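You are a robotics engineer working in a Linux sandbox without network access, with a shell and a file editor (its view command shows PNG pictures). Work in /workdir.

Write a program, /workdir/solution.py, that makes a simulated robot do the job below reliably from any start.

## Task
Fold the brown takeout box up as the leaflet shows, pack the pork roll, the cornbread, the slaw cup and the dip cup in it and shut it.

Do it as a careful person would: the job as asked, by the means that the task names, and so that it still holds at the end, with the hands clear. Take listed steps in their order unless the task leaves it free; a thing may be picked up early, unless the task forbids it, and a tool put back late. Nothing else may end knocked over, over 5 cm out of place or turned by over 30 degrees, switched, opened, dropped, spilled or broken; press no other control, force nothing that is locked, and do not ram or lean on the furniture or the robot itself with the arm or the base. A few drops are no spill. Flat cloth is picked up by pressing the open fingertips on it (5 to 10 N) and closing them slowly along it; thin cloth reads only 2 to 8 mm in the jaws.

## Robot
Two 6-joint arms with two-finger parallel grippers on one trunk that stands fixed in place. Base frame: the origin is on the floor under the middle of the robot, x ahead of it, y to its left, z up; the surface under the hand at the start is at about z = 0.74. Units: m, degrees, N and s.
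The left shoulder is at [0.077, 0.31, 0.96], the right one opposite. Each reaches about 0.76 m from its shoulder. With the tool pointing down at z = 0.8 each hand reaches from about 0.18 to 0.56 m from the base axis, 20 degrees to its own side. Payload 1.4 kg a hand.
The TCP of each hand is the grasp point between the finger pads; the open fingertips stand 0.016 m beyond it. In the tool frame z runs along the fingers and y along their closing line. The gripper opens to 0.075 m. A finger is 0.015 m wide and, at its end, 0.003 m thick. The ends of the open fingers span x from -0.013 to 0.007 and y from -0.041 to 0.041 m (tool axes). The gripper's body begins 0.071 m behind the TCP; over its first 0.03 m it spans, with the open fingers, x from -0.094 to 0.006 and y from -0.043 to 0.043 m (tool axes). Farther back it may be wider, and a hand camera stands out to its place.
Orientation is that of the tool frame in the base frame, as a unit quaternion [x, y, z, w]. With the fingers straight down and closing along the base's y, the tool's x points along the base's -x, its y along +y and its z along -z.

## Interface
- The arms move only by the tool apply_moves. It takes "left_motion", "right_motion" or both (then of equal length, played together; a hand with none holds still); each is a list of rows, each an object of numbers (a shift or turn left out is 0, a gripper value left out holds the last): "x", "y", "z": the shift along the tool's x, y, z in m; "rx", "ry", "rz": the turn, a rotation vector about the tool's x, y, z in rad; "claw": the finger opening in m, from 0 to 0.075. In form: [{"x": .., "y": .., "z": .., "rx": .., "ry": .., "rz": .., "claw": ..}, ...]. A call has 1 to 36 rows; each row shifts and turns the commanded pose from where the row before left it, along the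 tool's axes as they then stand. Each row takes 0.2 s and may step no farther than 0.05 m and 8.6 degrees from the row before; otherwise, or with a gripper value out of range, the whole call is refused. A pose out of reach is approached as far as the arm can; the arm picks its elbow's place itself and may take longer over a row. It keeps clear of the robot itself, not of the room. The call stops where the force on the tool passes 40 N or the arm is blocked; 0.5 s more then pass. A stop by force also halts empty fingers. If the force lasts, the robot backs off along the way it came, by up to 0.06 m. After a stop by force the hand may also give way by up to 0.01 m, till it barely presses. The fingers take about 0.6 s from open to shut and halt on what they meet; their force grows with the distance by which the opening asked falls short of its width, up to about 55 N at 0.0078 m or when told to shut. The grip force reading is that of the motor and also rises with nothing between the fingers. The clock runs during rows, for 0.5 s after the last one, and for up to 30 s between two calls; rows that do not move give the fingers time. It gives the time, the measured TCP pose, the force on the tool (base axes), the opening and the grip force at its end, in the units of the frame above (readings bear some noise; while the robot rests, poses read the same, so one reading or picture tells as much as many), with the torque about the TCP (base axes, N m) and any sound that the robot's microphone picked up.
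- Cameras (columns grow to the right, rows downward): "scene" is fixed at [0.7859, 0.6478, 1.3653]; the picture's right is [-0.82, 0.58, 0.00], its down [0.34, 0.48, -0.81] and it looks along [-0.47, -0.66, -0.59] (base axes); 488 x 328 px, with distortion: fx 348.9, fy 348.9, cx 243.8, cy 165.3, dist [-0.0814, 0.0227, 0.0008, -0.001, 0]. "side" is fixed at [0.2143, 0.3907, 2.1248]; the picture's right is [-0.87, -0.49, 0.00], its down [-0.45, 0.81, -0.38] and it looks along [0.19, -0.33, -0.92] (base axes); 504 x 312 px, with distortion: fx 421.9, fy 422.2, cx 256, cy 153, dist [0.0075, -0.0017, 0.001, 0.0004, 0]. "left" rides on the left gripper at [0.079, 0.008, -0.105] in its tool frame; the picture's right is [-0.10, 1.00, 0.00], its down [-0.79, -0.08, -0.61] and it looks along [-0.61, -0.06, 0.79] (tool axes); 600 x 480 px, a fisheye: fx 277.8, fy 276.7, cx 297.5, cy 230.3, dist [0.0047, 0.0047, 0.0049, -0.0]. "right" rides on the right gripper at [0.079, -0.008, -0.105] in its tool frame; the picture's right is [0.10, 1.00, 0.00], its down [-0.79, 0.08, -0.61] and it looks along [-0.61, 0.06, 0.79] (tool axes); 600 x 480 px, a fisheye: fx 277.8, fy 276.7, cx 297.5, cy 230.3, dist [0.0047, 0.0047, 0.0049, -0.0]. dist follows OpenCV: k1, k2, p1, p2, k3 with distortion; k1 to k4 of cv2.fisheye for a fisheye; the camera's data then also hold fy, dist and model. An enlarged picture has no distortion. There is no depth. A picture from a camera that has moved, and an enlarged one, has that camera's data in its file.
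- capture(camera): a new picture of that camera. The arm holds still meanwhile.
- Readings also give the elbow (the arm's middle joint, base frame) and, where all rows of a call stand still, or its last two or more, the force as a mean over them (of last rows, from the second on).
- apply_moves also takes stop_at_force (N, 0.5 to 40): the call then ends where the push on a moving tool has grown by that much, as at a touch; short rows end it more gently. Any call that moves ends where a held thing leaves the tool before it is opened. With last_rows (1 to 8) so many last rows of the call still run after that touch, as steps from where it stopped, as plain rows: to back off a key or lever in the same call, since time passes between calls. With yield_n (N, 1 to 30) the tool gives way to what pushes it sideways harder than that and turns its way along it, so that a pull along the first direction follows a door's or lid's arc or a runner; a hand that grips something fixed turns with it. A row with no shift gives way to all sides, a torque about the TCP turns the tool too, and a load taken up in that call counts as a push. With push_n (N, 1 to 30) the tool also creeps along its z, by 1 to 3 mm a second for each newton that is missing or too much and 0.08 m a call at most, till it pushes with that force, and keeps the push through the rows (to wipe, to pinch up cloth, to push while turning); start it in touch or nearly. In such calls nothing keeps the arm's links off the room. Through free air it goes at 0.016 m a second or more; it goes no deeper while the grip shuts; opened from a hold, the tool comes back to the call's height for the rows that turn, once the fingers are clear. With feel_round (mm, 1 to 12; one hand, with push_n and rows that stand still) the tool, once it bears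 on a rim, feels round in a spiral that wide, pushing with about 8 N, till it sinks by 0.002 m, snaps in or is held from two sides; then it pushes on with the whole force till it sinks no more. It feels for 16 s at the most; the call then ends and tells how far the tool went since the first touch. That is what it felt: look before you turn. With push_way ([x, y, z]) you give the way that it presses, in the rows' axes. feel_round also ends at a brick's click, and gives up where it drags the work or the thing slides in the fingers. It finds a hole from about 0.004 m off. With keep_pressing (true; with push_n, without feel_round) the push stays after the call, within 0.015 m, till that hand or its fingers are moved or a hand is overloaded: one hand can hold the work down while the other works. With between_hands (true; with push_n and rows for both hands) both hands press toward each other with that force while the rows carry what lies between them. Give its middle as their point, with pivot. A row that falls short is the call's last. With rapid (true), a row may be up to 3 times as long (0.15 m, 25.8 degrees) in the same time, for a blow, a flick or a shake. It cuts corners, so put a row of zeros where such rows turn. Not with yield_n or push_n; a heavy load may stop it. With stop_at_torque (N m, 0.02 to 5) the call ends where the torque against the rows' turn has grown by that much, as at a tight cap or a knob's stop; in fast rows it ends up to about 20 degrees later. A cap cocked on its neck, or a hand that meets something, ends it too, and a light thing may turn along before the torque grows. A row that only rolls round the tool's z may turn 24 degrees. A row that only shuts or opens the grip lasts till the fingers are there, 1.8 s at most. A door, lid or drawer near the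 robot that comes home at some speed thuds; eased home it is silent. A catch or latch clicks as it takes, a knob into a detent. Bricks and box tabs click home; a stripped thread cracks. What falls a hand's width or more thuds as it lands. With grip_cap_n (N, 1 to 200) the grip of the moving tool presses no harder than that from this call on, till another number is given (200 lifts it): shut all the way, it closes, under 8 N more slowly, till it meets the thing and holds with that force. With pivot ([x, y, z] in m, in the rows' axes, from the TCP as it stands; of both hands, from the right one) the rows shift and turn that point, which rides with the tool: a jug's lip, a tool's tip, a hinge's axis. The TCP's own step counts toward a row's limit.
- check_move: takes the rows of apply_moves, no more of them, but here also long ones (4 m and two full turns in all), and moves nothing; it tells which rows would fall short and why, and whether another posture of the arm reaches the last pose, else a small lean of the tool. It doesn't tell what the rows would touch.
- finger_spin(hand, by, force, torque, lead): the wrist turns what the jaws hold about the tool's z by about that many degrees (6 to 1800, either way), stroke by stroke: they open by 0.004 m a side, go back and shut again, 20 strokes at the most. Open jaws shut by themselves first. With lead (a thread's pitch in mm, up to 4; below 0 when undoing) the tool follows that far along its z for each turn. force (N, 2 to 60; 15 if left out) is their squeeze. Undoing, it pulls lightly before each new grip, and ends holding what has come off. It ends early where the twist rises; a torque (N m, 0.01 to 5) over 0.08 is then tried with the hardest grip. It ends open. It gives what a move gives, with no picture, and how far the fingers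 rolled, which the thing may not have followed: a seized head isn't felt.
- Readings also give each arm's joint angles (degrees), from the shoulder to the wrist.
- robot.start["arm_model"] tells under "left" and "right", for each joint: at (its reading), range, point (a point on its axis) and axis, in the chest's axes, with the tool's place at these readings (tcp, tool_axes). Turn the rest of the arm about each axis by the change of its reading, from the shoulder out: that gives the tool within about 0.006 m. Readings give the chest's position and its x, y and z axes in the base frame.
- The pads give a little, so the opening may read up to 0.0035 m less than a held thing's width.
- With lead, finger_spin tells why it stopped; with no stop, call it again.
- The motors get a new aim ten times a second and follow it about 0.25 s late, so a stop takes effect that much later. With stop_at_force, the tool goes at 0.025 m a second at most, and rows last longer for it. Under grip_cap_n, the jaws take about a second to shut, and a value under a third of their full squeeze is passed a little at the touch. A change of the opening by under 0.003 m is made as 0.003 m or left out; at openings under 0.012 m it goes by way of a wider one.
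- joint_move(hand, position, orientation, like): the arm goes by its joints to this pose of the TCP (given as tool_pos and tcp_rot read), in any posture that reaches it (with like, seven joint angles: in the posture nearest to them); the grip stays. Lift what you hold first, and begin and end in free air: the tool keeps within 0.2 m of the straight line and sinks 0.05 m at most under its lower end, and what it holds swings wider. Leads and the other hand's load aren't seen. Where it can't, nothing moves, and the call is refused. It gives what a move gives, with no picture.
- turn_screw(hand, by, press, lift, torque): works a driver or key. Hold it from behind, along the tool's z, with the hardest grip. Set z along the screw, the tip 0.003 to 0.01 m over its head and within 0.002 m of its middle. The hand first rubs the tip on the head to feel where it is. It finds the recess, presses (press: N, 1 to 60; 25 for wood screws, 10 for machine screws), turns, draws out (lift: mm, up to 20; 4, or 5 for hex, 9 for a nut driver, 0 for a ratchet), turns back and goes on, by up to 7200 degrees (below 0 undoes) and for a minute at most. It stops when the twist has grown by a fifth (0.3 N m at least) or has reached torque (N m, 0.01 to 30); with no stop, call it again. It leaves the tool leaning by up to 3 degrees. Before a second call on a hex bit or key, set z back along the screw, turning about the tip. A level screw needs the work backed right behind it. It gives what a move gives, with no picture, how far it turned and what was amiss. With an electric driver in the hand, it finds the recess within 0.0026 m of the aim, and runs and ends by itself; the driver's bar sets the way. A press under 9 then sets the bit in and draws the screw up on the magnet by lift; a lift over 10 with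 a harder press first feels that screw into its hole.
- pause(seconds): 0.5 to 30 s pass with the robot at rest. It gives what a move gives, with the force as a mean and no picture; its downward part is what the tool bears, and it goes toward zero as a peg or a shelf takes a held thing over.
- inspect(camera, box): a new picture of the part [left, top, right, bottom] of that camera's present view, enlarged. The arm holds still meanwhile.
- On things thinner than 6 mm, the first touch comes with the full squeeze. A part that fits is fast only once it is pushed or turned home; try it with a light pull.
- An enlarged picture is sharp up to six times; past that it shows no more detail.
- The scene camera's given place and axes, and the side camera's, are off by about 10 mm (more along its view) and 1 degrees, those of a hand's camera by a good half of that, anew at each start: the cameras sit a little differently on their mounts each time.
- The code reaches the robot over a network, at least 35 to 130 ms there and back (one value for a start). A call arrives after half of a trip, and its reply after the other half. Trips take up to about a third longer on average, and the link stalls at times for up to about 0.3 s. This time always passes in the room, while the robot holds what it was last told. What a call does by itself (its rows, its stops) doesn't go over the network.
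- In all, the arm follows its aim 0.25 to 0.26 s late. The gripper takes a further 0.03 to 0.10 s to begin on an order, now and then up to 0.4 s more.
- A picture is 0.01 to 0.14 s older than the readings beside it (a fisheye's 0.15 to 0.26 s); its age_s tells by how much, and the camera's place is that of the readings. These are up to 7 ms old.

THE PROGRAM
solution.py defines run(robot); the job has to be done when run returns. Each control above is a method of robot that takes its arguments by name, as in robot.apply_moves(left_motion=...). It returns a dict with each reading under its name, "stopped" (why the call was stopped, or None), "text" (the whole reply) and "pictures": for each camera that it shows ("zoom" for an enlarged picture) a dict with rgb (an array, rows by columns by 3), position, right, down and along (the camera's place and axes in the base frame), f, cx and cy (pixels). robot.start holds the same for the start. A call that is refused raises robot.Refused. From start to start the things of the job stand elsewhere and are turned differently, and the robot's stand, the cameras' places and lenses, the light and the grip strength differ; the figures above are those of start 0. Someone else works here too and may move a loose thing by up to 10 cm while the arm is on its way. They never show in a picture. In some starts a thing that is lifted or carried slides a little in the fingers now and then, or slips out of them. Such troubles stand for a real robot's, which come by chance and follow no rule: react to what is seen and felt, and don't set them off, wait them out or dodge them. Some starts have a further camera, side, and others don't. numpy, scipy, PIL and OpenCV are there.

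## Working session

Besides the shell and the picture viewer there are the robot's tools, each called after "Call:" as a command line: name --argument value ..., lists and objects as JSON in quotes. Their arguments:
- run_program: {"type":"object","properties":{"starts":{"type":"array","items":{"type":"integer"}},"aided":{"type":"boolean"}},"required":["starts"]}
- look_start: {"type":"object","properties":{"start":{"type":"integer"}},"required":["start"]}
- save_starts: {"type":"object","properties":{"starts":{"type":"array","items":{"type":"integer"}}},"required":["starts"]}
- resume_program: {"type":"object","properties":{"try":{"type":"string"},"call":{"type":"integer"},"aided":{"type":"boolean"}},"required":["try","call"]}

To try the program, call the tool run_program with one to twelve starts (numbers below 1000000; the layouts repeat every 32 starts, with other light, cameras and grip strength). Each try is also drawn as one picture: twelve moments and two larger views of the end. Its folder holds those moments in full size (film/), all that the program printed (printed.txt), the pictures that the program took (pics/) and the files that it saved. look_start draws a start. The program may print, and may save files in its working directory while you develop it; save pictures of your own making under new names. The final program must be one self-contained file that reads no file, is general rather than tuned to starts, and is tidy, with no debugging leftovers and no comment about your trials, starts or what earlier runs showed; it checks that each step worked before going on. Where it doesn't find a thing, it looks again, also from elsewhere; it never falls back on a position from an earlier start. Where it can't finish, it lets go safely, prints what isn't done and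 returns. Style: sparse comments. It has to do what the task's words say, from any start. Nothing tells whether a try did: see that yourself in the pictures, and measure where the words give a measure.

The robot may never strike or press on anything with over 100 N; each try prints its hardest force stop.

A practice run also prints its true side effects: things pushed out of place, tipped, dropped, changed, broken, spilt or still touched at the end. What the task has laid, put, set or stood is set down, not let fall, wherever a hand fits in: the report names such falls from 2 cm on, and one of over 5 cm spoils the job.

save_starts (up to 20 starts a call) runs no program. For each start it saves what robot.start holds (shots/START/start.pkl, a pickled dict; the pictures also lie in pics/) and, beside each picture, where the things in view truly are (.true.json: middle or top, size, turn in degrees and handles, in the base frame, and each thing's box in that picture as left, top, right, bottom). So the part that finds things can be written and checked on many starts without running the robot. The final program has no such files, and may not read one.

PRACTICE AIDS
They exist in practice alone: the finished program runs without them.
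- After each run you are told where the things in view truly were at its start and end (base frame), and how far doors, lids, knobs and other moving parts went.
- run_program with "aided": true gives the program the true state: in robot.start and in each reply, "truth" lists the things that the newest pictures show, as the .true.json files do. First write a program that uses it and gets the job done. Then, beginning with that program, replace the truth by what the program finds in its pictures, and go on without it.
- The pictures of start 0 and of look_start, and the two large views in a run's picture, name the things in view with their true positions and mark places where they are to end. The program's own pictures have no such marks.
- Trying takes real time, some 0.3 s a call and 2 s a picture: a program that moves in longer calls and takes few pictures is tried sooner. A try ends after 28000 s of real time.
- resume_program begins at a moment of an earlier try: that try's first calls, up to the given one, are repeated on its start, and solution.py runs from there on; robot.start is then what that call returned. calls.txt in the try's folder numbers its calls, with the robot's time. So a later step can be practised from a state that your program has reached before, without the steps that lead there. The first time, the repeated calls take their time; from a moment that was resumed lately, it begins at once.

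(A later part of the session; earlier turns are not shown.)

```bash
cd /workdir; ls -la; ls -la src dev; wc -l src/*.py dev/*.py
```

```text
total 5184
drwxr-xr-x 12 agent agent    4096 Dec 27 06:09 .
drwxr-xr-x 22 root  root     4096 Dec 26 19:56 ..
-rw-r--r--  1 agent agent 1472157 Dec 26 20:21 blank.png
drwxr-xr-x  2 agent agent    4096 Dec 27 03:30 dev
-rw-r--r--  1 agent agent       0 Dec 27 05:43 f26.err
-rw-r--r--  1 agent agent       0 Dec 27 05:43 f4.err
-rw-r--r--  1 agent agent     876 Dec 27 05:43 fmap.py
-rw-r--r--  1 agent agent    3269 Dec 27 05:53 fmap26.txt
-rw-r--r--  1 agent agent    3269 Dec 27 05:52 fmap4.txt
-rw-r--r--  1 agent agent   46147 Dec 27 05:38 found.pkl
-rw-r--r--  1 agent agent    1045 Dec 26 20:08 geo.py
-rwxr-xr-x  1 agent agent      51 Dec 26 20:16 last.sh
-rw-r--r--  1 agent agent    1452 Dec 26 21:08 lay.py
-rw-r--r--  1 agent agent     840 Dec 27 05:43 lay2.py
-rw-r--r--  1 agent agent   13342 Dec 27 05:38 layouts.pkl
drwxrwxrwx  5 agent agent    4096 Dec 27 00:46 lock
-rw-r--r--  1 agent agent       0 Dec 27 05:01 log.txt
-rw-r--r--  1 agent agent  927380 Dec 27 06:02 m.png
-rw-r--r--  1 agent agent 2502333 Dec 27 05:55 m2.png
-rwxr-xr-x  1 agent agent     124 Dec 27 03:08 mk.sh
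-rw-r--r--  1 agent agent     766 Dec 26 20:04 mont.py
-rw-r--r--  1 agent agent  133044 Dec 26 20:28 obs.pkl
drwxr-xr-x  3 agent agent    4096 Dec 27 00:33 old
-rw-r--r--  1 agent agent     577 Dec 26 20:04 ov.py
drwxr-xr-x  2 agent agent    4096 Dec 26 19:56 pics
-rwxr-xr-x  1 agent agent     207 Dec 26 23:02 res.sh
drwxr-xr-x 92 agent agent    4096 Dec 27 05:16 runs
drwxr-xr-x 49 agent agent    4096 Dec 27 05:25 shots
-rw-r--r--  1 agent agent   75672 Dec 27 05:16 solution.py
drwxr-xr-x  2 agent agent    4096 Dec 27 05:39 src
drwxr-xr-x  2 agent agent    4096 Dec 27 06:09 src_bak1
drwxr-xr-x  3 agent agent    4096 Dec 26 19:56 start0
-rw-r--r--  1 agent agent     948 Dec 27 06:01 t.py
-rw-r--r--  1 agent agent    1019 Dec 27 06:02 t2.py
drwxr-xr-x  2 agent agent    4096 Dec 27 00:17 tools
-rw-r--r--  1 agent agent    1169 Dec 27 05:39 tp.py
-rw-r--r--  1 agent agent    1165 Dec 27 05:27 tv.py
dev:
total 148
drwxr-xr-x  2 agent agent  4096 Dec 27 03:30 .
drwxr-xr-x 12 agent agent  4096 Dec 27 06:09 ..
-rw-r--r--  1 agent agent 16181 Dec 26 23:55 act.py
-rw-r--r--  1 agent agent  8042 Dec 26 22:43 act_old.py
-rw-r--r--  1 agent agent 10046 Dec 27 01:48 cal.py
-rw-r--r--  1 agent agent  1196 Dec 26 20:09 cam.py
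-rw-r--r--  1 agent agent  3848 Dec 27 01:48 core.py
-rw-r--r--  1 agent agent  3608 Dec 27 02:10 dbg.py
-rw-r--r--  1 agent agent 22883 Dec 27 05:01 do.py
-rw-r--r--  1 agent agent  4272 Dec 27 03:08 food.py
-rw-r--r--  1 agent agent  4225 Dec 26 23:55 front.py
-rw-r--r--  1 agent agent   914 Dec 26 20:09 lib0.py
-rw-r--r--  1 agent agent  4496 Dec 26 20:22 lib1.py
-rw-r--r--  1 agent agent  6365 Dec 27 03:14 model.py
-rw-r--r--  1 agent agent 18787 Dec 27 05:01 plan.py
-rw-r--r--  1 agent agent  4644 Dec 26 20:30 vis.py
-rw-r--r--  1 agent agent  1178 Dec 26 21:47 x1.py

src:
total 80
drwxr-xr-x  2 agent agent  4096 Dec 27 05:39 .
drwxr-xr-x 12 agent agent  4096 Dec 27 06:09 ..
-rw-r--r--  1 agent agent  3943 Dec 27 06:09 a_core.py
-rw-r--r--  1 agent agent 15069 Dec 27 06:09 b_model.py
-rw-r--r--  1 agent agent 16268 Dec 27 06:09 c_see.py
-rw-r--r--  1 agent agent  9314 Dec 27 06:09 d_arm.py
-rw-r--r--  1 agent agent 24391 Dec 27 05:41 e_plan.py
   155 src/a_core.py
   335 src/b_model.py
   314 src/c_see.py
   201 src/d_arm.py
   497 src/e_plan.py
   340 dev/act.py
   173 dev/act_old.py
   241 dev/cal.py
    25 dev/cam.py
   151 dev/core.py
    53 dev/dbg.py
   445 dev/do.py
    84 dev/food.py
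    79 dev/front.py
    16 dev/lib0.py
    75 dev/lib1.py
   146 dev/model.py
   378 dev/plan.py
    73 dev/vis.py
    19 dev/x1.py
  3800 total
```

```bash
cd /workdir; cat src/a_core.py src/b_model.py
```

```text
import copy
import re
from collections import namedtuple
import time  #D

import cv2
import numpy as np
from scipy.optimize import least_squares
from scipy.spatial.transform import Rotation as Rot

TABLE = 0.74
CARD = 0.003
UP = np.array([0.0, 0.0, 1.0])
ZERO = np.zeros(3)
TIP = np.array([0.0, 0.0, 0.016])
WRIST = np.array([0.0447, 0.0, 0.182])
UPPER, FORE, HAND = 0.264, 0.2522, 0.074
GAINS = np.array([80.0, 80, 80, 10, 10, 10])
LIMITS = np.array([[-148, -88, 16, -88, -88, -118], [173, 118, 175, 88, 88, 118]])
SIDE = {'left': 1, 'right': -1}
RANDOM = np.random.default_rng(1)


def vec(*v):
    return np.array(v, float)


def norm(v):
    return np.linalg.norm(v, axis=-1)


def unit(v):
    v = np.asarray(v, float)
    return v / np.maximum(norm(v), 1e-12)[..., None]


def capped(v, most):
    return v * min(1.0, most / max(norm(v), 1e-9))


def expm(v):
    return cv2.Rodrigues(np.asarray(v, float))[0]


def logm(R):
    return Rot.from_matrix(R).as_rotvec()


def sind(a):
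    return np.sin(np.radians(a))


def cosd(a):
    return np.cos(np.radians(a))


def about(k, a):
    R = np.zeros(np.shape(a) + (3, 3))
    i, j = (k + 1) % 3, (k + 2) % 3
    R[..., k, k] = 1
    R[..., i, i] = R[..., j, j] = cosd(a)
    R[..., j, i] = sind(a)
    R[..., i, j] = -R[..., j, i]
    return R


def rx(a):
    return about(0, a)


def ry(a):
    return about(1, a)


def rz(a):
    return about(2, a)


def hor(az):
    return rz(az)[..., 0]


def lean(az, tilt):
    """Direction that is tilted from straight down toward the azimuth."""
    return (rz(az) @ ry(180 - np.asarray(tilt)))[..., 2]


def frame(z, x):
    """Tool axes from the fingers' direction and the camera's side."""
    z = unit(z)
    y = unit(np.cross(z, x))
    return np.stack([np.cross(y, z), y, z + 0 * y], -1)


def azimuth(v):
    return np.degrees(np.arctan2(v[..., 1], v[..., 0]))


def wrap(a):
    return (a + 180) % 360 - 180


def shoulder(name):
    return vec(0.06, 0.3 * SIDE[name], 0.96)


def ik(name, tip, R):
    """Joint angles for fingertip poses, and the reach left over."""
    w = tip - R @ WRIST - shoulder(name)
    a = azimuth(w)
    L = rz(-a) @ R
    yaw = np.degrees(np.arcsin(np.clip(L[..., 1, 2], -1, 1)))
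    pitch = np.degrees(np.arctan2(L[..., 0, 2], L[..., 2, 2])) % 360
    r = norm(w[..., :2]) - 0.02 - HAND * sind(pitch)
    h = w[..., 2] - HAND * cosd(pitch)
    d = np.hypot(r, h)
    el = np.arccos(np.clip((d * d - UPPER ** 2 - FORE ** 2) / (2 * UPPER * FORE), -1, 1))
    sh = np.degrees(np.arctan2(r, h) - np.arctan2(FORE * np.sin(el), UPPER + FORE * np.cos(el)))
    el = np.degrees(el) + 13.76
    roll = azimuth((rx(yaw) @ ry(-pitch) @ L)[..., 0])
    return np.stack([a, sh, el, pitch - sh - el, yaw, roll], -1), UPPER + FORE - d


def links(name, q):
    """Shoulder, elbow, wrist joints and fingertip, and the tool's axes."""
    a, sh, el, bend, yaw, roll = np.moveaxis(q, -1, 0)
    A = rz(a)
    pts = [shoulder(name) + A[..., 0] * 0.02]
    for length, angle in ((UPPER, sh), (FORE, sh + el - 13.76), (HAND, sh + el + bend)):
        pts.append(pts[-1] + (A @ ry(angle))[..., 2] * length)
    R = A @ ry(sh + el + bend) @ rx(-yaw) @ rz(roll)
    return pts + [pts[-1] + R @ WRIST], R


def fk(name, q):
    pts, R = links(name, q)
    return pts[-1], R


def jacobian(name, q):
    """Fingertip shift and turn for each joint's turn."""
    pts, R = links(name, q)
    A = rz(q[..., 0])
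    axes = [A[..., 2], A[..., 1], A[..., 1], A[..., 1], -(A @ ry(q[..., 1:4].sum(-1)))[..., 0], R[..., 2]]
    points = [shoulder(name), *pts[:4], pts[3]]
    return np.stack([np.concatenate([np.cross(a, pts[4] - p), a], -1) for a, p in zip(axes, points)], -1)


def loaded(name, q, force):
    """The angles that the soft joints must be asked for to push with this force."""
    return q + np.degrees(force @ jacobian(name, q)[..., :3, :] / GAINS)


def slack(q):
    return np.minimum(q - LIMITS[0], LIMITS[1] - q).min(-1)


def mirrored(points):
    return [(-x, y) for x, y in points[::-1]]


def both_halves(points):
    return points + mirrored(points)


def make_panels():
    """Parent, hinge point, way out from the hinge and outline of each panel on the flat blank."""
    ear = [(104.8, 88.3), (152.5, 88.3), (152.5, 128), (142.3, 147.7), (104.8, 147.7)]
    wing = [(97, 150.7), (106, 152.4), (115, 158.7), (124, 169), (133, 182.7), (141.5, 200.4), (141.5, 293), (97, 310)]
    side = [(101.6, -88.8), (154.4, -88.8), (154.4, 88.8), (101.6, 88.8)]
    table = {
        'base': (None, (0, 0), (0, 1), both_halves([(101.6, -91.5), (101.6, 91.8)])),
        'front': ('base', (0, -91.5), (0, -1), both_halves([(102.6, -144.6), (102.6, -91.5)])),
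        'top': ('front', (0, -144.6), (0, -1), both_halves([(99, -151.3), (99, -144.6)])),
        'inner': ('top', (0, -151.3), (0, -1), both_halves([(95.9, -202), (98.7, -151.3)])),
        'back': ('base', (0, 91.8), (0, 1), both_halves([(101.1, 91.8), (101.1, 144.7)])),
        'lid': ('back', (0, 144.7), (0, 1), both_halves([(97.2, 144.7), (97.2, 317.6)])),
        'flap': ('lid', (0, 317.6), (0, 1), both_halves([(91.5, 317.6), (80, 362)])),
    }
    for name, s, turn in (('near', 1, list), ('far', -1, mirrored)):
        table[name] = 'base', (s * 101.6, 0), (s, 0), turn(side)
        table[name + ' back ear'] = name, (s * 128.6, 88.3), (0, 1), turn(ear)
        table[name + ' front ear'] = name, (s * 128.6, -88.3), (0, -1), turn([(x, -y) for x, y in ear[::-1]])
        table[name + ' wing'] = 'lid', (s * 97, 247), (s, 0), turn(wing)
    return {name: (parent, vec(*hinge, 0) / 1000, vec(*out, 0), np.c_[outline, np.zeros(len(outline))] / 1000)
            for name, (parent, hinge, out, outline) in table.items()}


PANELS = make_panels()


def rim_of(outline, gap):
    """Points along a convex outline that runs anticlockwise, and the ways out from them."""
    points, ways = [], []
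    for a, b in zip(outline, np.roll(outline, -1, 0)):
        count = int(round(norm(b - a) / gap))
        points += [a + (b - a) * (k + 0.5) / count for k in range(count)]
        ways += [np.cross(unit(b - a), UP)] * count
    return np.array(points), np.array(ways)


def sides_of(outline):
    """Rows (a, b, c) for which a x + b y + c is the distance outside each side."""
    ways = np.cross(unit(np.roll(outline, -1, 0) - outline), UP)
    return np.resize(np.c_[ways[:, :2], -(ways * outline).sum(1)], (8, 3))


def lineage(name):
    return [name] + lineage(PANELS[name][0]) if PANELS[name][0] else []


NAMES = list(PANELS)
SIDES = np.array([sides_of(panel[3]) for panel in PANELS.values()])
CARRIES = np.array([[hinge in lineage(name) for hinge in NAMES] for name in NAMES])
RIMS = [rim_of(panel[3], 0.009) for panel in PANELS.values()]
RIM, RIM_OUT = (np.concatenate(part) for part in zip(*RIMS))
OWNER = np.repeat(np.arange(len(NAMES)), [len(rim[0]) for rim in RIMS])
CUT = (np.einsum('psk,nk->nps', SIDES, RIM + RIM_OUT * 0.0004 + UP).max(-1) > 0).all(1)


def across(P, eye, along, out):
    """Ways out from edges, square to them and to the lines of sight."""
    N = unit(np.cross(along, P - eye))
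    return N * np.sign((N * out).sum(-1))[:, None]


class Placed:
    """Something that stands on the table."""

    floor = TABLE

    def __init__(self, x, y, yaw):
        self.set(x, y, yaw)

    def set(self, x, y, yaw):
        self.c, self.yaw, self.R = vec(x, y, self.floor), yaw, rz(yaw)

    @property
    def pose(self):
        return vec(*self.c[:2], self.yaw)

    def w(self, *p):
        return self.c + np.array(p[0] if len(p) == 1 else p, float) @ self.R.T

    def b(self, p):
        return (p - self.c) @ self.R


class Box(Placed):
    tint = 'card'

    def __init__(self, x, y, yaw, angles=None):
        super().__init__(x, y, yaw)
        self.angles = dict.fromkeys(PANELS, 0.0) | (angles or {})

    def bent(self, angles):
        return Box(*self.pose, self.angles | angles)

    def moved(self, pose):
        return Box(*pose, self.angles)

    def place(self, name, above=None):
        """Turn and shift that carry the panel from the flat blank to where it is."""
        parent, hinge, out, _ = PANELS[name]
        if parent is None:
            return self.R, self.c + UP * CARD / 2
        R, t = above or self.place(parent)
        turned = R @ expm(vec(out[1], -out[0], 0) * np.radians(self.angles[name]))
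        return turned, t + (R - turned) @ hinge

    def places(self):
        found = {}
        for name, panel in PANELS.items():
            found[name] = self.place(name, found.get(panel[0]))
        return [np.array(part) for part in zip(*found.values())]

    def hinge(self, name):
        """Middle of the hinge, and the panel's axes: out from the hinge, along it, off the inner face."""
        R, t = self.place(name)
        _, hinge, out, _ = PANELS[name]
        return t + R @ hinge, R @ np.array([out, (-out[1], out[0], 0), UP]).T

    def slab(self, name, place=None):
        R, t = place or self.place(name)
        outline = PANELS[name][3]
        low, high = outline.min(0), outline.max(0)
        return t + R @ (low + high) / 2, R, (high - low + UP * CARD) / 2

    def slabs(self, skip=()):
        """The panels that stand up from the table."""
        slabs = [self.slab(name, place) for name, place in zip(NAMES, zip(*self.places())) if name not in skip]
        return [s for s in slabs if s[0][2] > TABLE + CARD]

    def shape(self):
        return [self.slab(name, place) for name, place in zip(NAMES, zip(*self.places()))]

    def rim(self):
        R, t = self.places()
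        return np.einsum('nij,nj->ni', R[OWNER], RIM) + t[OWNER]

    def edges(self, eye, picked=slice(None)):
        """The panels' outlines as seen from there: points, ways out, and whether card lies before or behind them."""
        R, t = self.places()
        rim, rim_out, owner = RIM[picked], RIM_OUT[picked], OWNER[picked]
        local = np.einsum('pji,pj->pi', R, eye - t)
        sight = local[owner] - rim
        face = np.sign(sight[:, 2]) * -np.sign((sight * rim_out).sum(1))
        out, up = np.einsum('nij,nj->ni', R[owner], rim_out), R[owner, :, 2]
        P = np.einsum('nij,nj->ni', R[owner], rim) + t[owner] + up * face[:, None] * CARD / 2
        N = across(P, eye, np.cross(up, out), out + up * face[:, None])
        rays = (P + N * 0.003 - eye) @ R
        depth = -local[:, None, 2] / (rays[..., 2] + 1e-12)
        hit = ((local[:, None] + rays * depth[..., None] + UP) @ SIDES.transpose(0, 2, 1)).max(-1) < 0.001
        hit[owner, np.arange(len(owner))] = False
        return P, N, (hit & (depth < 0.992)).any(0), hit.any(0)

    def contour(self, eye):
        P, N, _, backed = self.edges(eye)
        return P[~backed], N[~backed], OWNER[~backed]

    def marks(self, eye, gap):
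        """Tints, the points where they should show or not, and the weights of these."""
        P, N, _ = self.contour(eye if self.slabs() else self.c + 100 * UP)
        P, N = (a[::len(a) // (30 if gap > 0.03 else 60) + 1] for a in (P, N))
        N = N * gap * np.resize([0.5, 1.4, 0.9], (len(N), 1))
        return [('card', P - N, 1.2), ('card', P + N, -0.8)]


class Leaflet(Placed):
    FOOT, HALF, HEIGHT, TILT = vec(0, -0.0965, 0.002), 0.21, 0.297, rx(62.5)
    DRAWINGS = (-0.098, 0.052, 0.025), (0.102, 0.045, 0.022), (0.152, 0.143, 0.015), (-0.148, 0.222, 0.01)

    def sheet(self, u, v):
        return self.w(self.FOOT + np.stack(np.broadcast_arrays(u, v, 0), -1) @ self.TILT.T)

    def slabs(self):
        sheet = self.sheet(0, self.HEIGHT / 2), self.R @ self.TILT, vec(self.HALF + 0.01, self.HEIGHT / 2 + 0.01, 0.012)
        return [sheet, (self.w(0, 0.01, 0.01), self.R, vec(self.HALF, 0.095, 0.01))]

    def marks(self, eye, gap):
        def border(out, top):
            u, v = np.linspace(-0.19, 0.19, 10), np.linspace(0.02, top, 5)
            return np.r_[self.sheet(u, -out), self.sheet(self.HALF + out, v), self.sheet(-self.HALF - out, v)]

        brown = [self.sheet(u + r * cosd(a), v + r * sind(a)) for u, v, r in self.DRAWINGS for a in (45, 135, 225, 315)]
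        white = self.sheet(*np.meshgrid((-0.18, -0.02, 0.04, 0.17), (0.03, 0.07))).reshape(-1, 3)
        return [('paper', np.r_[border(-min(gap, 0.015), 0.28), white], 1), ('paper', border(gap, 0.1), -0.7), ('card', np.array(brown), 1.5)]


class Food(Placed):
    KINDS = {'pork roll': ('card', 0.125, 0.052, 0.038), 'cornbread': ('yellow', 0.052, 0.052, 0.034),
             'slaw cup': ('green', 0.056, 0.056, 0.04), 'dip cup': ('red', 0.05, 0.05, 0.032)}

    def __init__(self, name, x, y, yaw, floor=TABLE):
        self.name, self.floor, self.tint, self.size = name, floor, self.KINDS[name][0], vec(*self.KINDS[name][1:])
        self.round, self.long = 'cup' in name, name == 'pork roll'
        super().__init__(x, y, yaw)

    def slabs(self):
        middle, half = self.c + UP * self.size[2] / 2, self.size / 2
        return [(middle, rz(a), half * [0.98, 0.55, 1]) for a in (0, 60, 120)] if self.round else [(middle, self.R, half)]

    def balls(self):
        spots = self.w(np.outer((-0.037, 0, 0.037) if self.long else (0,), (1, 0, 0)) + UP * 0.02)
        return spots, np.full(len(spots), self.size[1] / 2 + 0.005 * (not self.round))

    def turns(self):
        """Turns after which it looks the same."""
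        return np.arange(0, 360, 15 if self.round else 180 if self.long else 90)

    def corners(self):
        """Corners of its coloured part: the whole of it, or the pork roll's label."""
        x, y, top = self.size * [0.5, 0.5, 1]
        if self.round:
            return np.concatenate([hor(np.arange(0, 360, 15)) * x * r + UP * z for r, z in ((1, top - 0.001), (1, top - 0.003), (0.8, 0))])
        ends = [(0.0255, 0.0105, top)] if self.long else [(x - a, y - b, z) for z in (0.002, top - 0.002) for a, b in ((0.003, 0.0005), (0.0005, 0.003))]
        return np.array([(i * a, j * b, z) for a, b, z in ends for i in (1, -1) for j in (1, -1)])

    def marks(self, eye, gap):
        P = self.w(self.corners())
        Q = (P - eye) @ frame(P.mean(0) - eye, vec(1, 0.3, 0))
        Q = np.float32(Q[:, :2] / Q[:, 2:] * norm(eye - self.c) * 1000)
        hull = cv2.convexHull(Q, returnPoints=False)[:, 0]
        hull = np.r_[hull, hull[0]]
        done = np.r_[0, np.cumsum(norm(np.diff(Q[hull], axis=0)))]
        A, B = (np.stack([np.interp((np.arange(36) + share) / 36 * done[-1], done, v) for v in P[hull].T], 1) for share in (0.45, 0.55))
        N = across(A, eye, B - A, A - P.mean(0)) * np.resize([0.5, 1.4, 0.9], (36, 1))
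        inside, outside = A - N * min(gap, 0.005), A + N * gap
        if self.long:
            foil = self.w([(x, y, self.size[2]) for x in (-0.05, -0.038, 0.038, 0.05) for y in (-0.012, 0, 0.012)])
            return [('card', inside, 1.2), ('card', outside, -0.8), ('paper', foil, 0.8), ('card', foil, -0.8)]
        if self.round:
            return [((self.tint, 'paper'), inside, 1), ((self.tint, 'paper'), outside, -0.8), (self.tint, inside, 0.3)]
        return [('card', inside, 0.8), ('card', outside, -0.5), ('yellow', inside, 0.4), ('yellow', outside, -0.4)]


class Table:
    def __init__(self, outs, reaches):
        self.outs, self.reaches = outs, reaches

    def inside(self, P):
        """How far the points lie within the table's edges."""
        return (self.reaches - P @ self.outs.T).min(-1)


def span(name):
    _, hinge, out, outline = PANELS[name]
    return ((outline - hinge) @ out).max() + (span('inner') if name == 'top' else 0)


def hand_balls(width):
    """Balls that fill the hand, in the tool's axes from the fingertip; the tips come first."""
    balls = []
    for depth, count in ((2, 2), (8, 3), (15, 3), (23, 4), (32, 4), (43, 4), (55, 4), (68, 4)):
        r = max(1.5, np.interp(depth, (0, 28, 68), (2, 6.5, 23.5)) / 2)
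        for x in np.linspace(6 - r, -7 - 0.93 * depth + r, count):
            balls += [(x, s * (width * 500 + r), -depth, r) for s in (1, -1)]
    balls += [(x, y, -88, 15) for x in (-8, -32, -56, -82) for y in (-30, 0, 30)]
    balls += [(-45, 0, -125, 32), (-45, 0, -165, 30), (-82, 0, -116, 17), (85, 0, -132, 20)] + [(x, 0, -134, 8) for x in (5, 25, 45)]
    return np.array(balls) / 1000


WRIST_BALLS = np.array([(-70, 0, 78, 33), (-70, 0, 55, 31), (-25, 0, 66, 32), (-3, 0, 10, 47)]) / 1000
FOREARM_BALLS = np.array([(0, 0, -42, 40), (0, 0, -100, 35), (0, 0, -150, 38), (0, 0, -195, 48), (10, 0, -240, 70)]) / 1000


FINGERS = 56


def body(name, q, width=0.0):
    pts, R = links(name, q)
    swing, slope = rz(q[..., 0]), q[..., 1] + q[..., 2]
    parts = (pts[4], R, hand_balls(width)), (pts[2], swing @ ry(slope + q[..., 3]), WRIST_BALLS), (pts[2], swing @ ry(slope), FOREARM_BALLS)
    centres = [p[..., None, :] + balls[:, :3] @ np.swapaxes(axes, -1, -2) for p, axes, balls in parts]
    return np.concatenate(centres, -2).astype(np.float32), np.concatenate([balls[:, 3] for _, _, balls in parts]).astype(np.float32)


def coarse(centres, radii):
    keep = (radii > 0.0075) | (np.arange(len(radii)) < 2)
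    return centres[..., keep, :], radii[keep]


def bulk(centres, radii):
    keep = np.nonzero(radii > 0.0195)[0]
    return centres[..., keep, :], radii[keep]


def slab_gap(centres, radii, slabs):
    flat = centres.reshape(-1, 3).T
    gap = np.ones(flat.shape[1], np.float32)
    for middle, R, half in slabs:
        d = np.abs(np.float32(R.T) @ flat - np.float32(middle @ R)[:, None]) - np.float32(half)[:, None]
        gap = np.minimum(gap, np.sqrt((np.maximum(d, 0) ** 2).sum(0)) + np.minimum(d.max(0), 0))
    return (gap.reshape(centres.shape[:-1]) - radii).min(-1)


def ball_gap(centres, radii, others, other_radii):
    flat = centres.reshape(-1, 3)
    pairs = (-2 * others) @ flat.T
    pairs += (others ** 2).sum(1)[:, None] + np.float32(1e-6)
    pairs += (flat ** 2).sum(1)
    np.sqrt(np.abs(pairs, out=pairs), out=pairs)
    pairs -= other_radii[:, None]
    return (pairs.min(0).reshape(centres.shape[:-1]) - radii).min(-1)


def jut(R, way, width=0.0):
    """How far the chisel-shaped tips stand out that way from the point between them."""
    d = way @ R
    return np.maximum(0.006 * d[..., 0], -0.007 * d[..., 0]) + (width / 2 + 0.002) * np.abs(d[..., 1])


def lowest(R, width=0.0):
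    return jut(R, -UP, width)


TRUNK = [(vec(*middle), np.eye(3), vec(*half)) for middle, half in (
    ((0.03, 0, 0.826), (0.134, 0.435, 0.035)), ((0, 0, 0.9), (0.14, 0.12, 0.06)),
    ((0.06, 0.3, 0.94), (0.055, 0.05, 0.1)), ((0.06, -0.3, 0.94), (0.055, 0.05, 0.1)))]


RAIL = np.array([(x, y, z, 16) for x, z in ((-5, -92), (-12, -110)) for y in (-60, -40, -20, 0, 20, 40, 60)]) / 1000


def screen(name, q, width):
    """Balls that cover all of the arm that a camera may see."""
    centres, radii = body(name, q, width)
    pts, R = links(name, q)
    rail, upper = pts[4][..., None, :] + RAIL[:, :3] @ np.swapaxes(R, -1, -2), np.linspace(pts[0], pts[1], 7, axis=-2)
    return np.concatenate([centres, rail, upper], -2), np.concatenate([radii, RAIL[:, 3], np.full(7, 0.05)])
```

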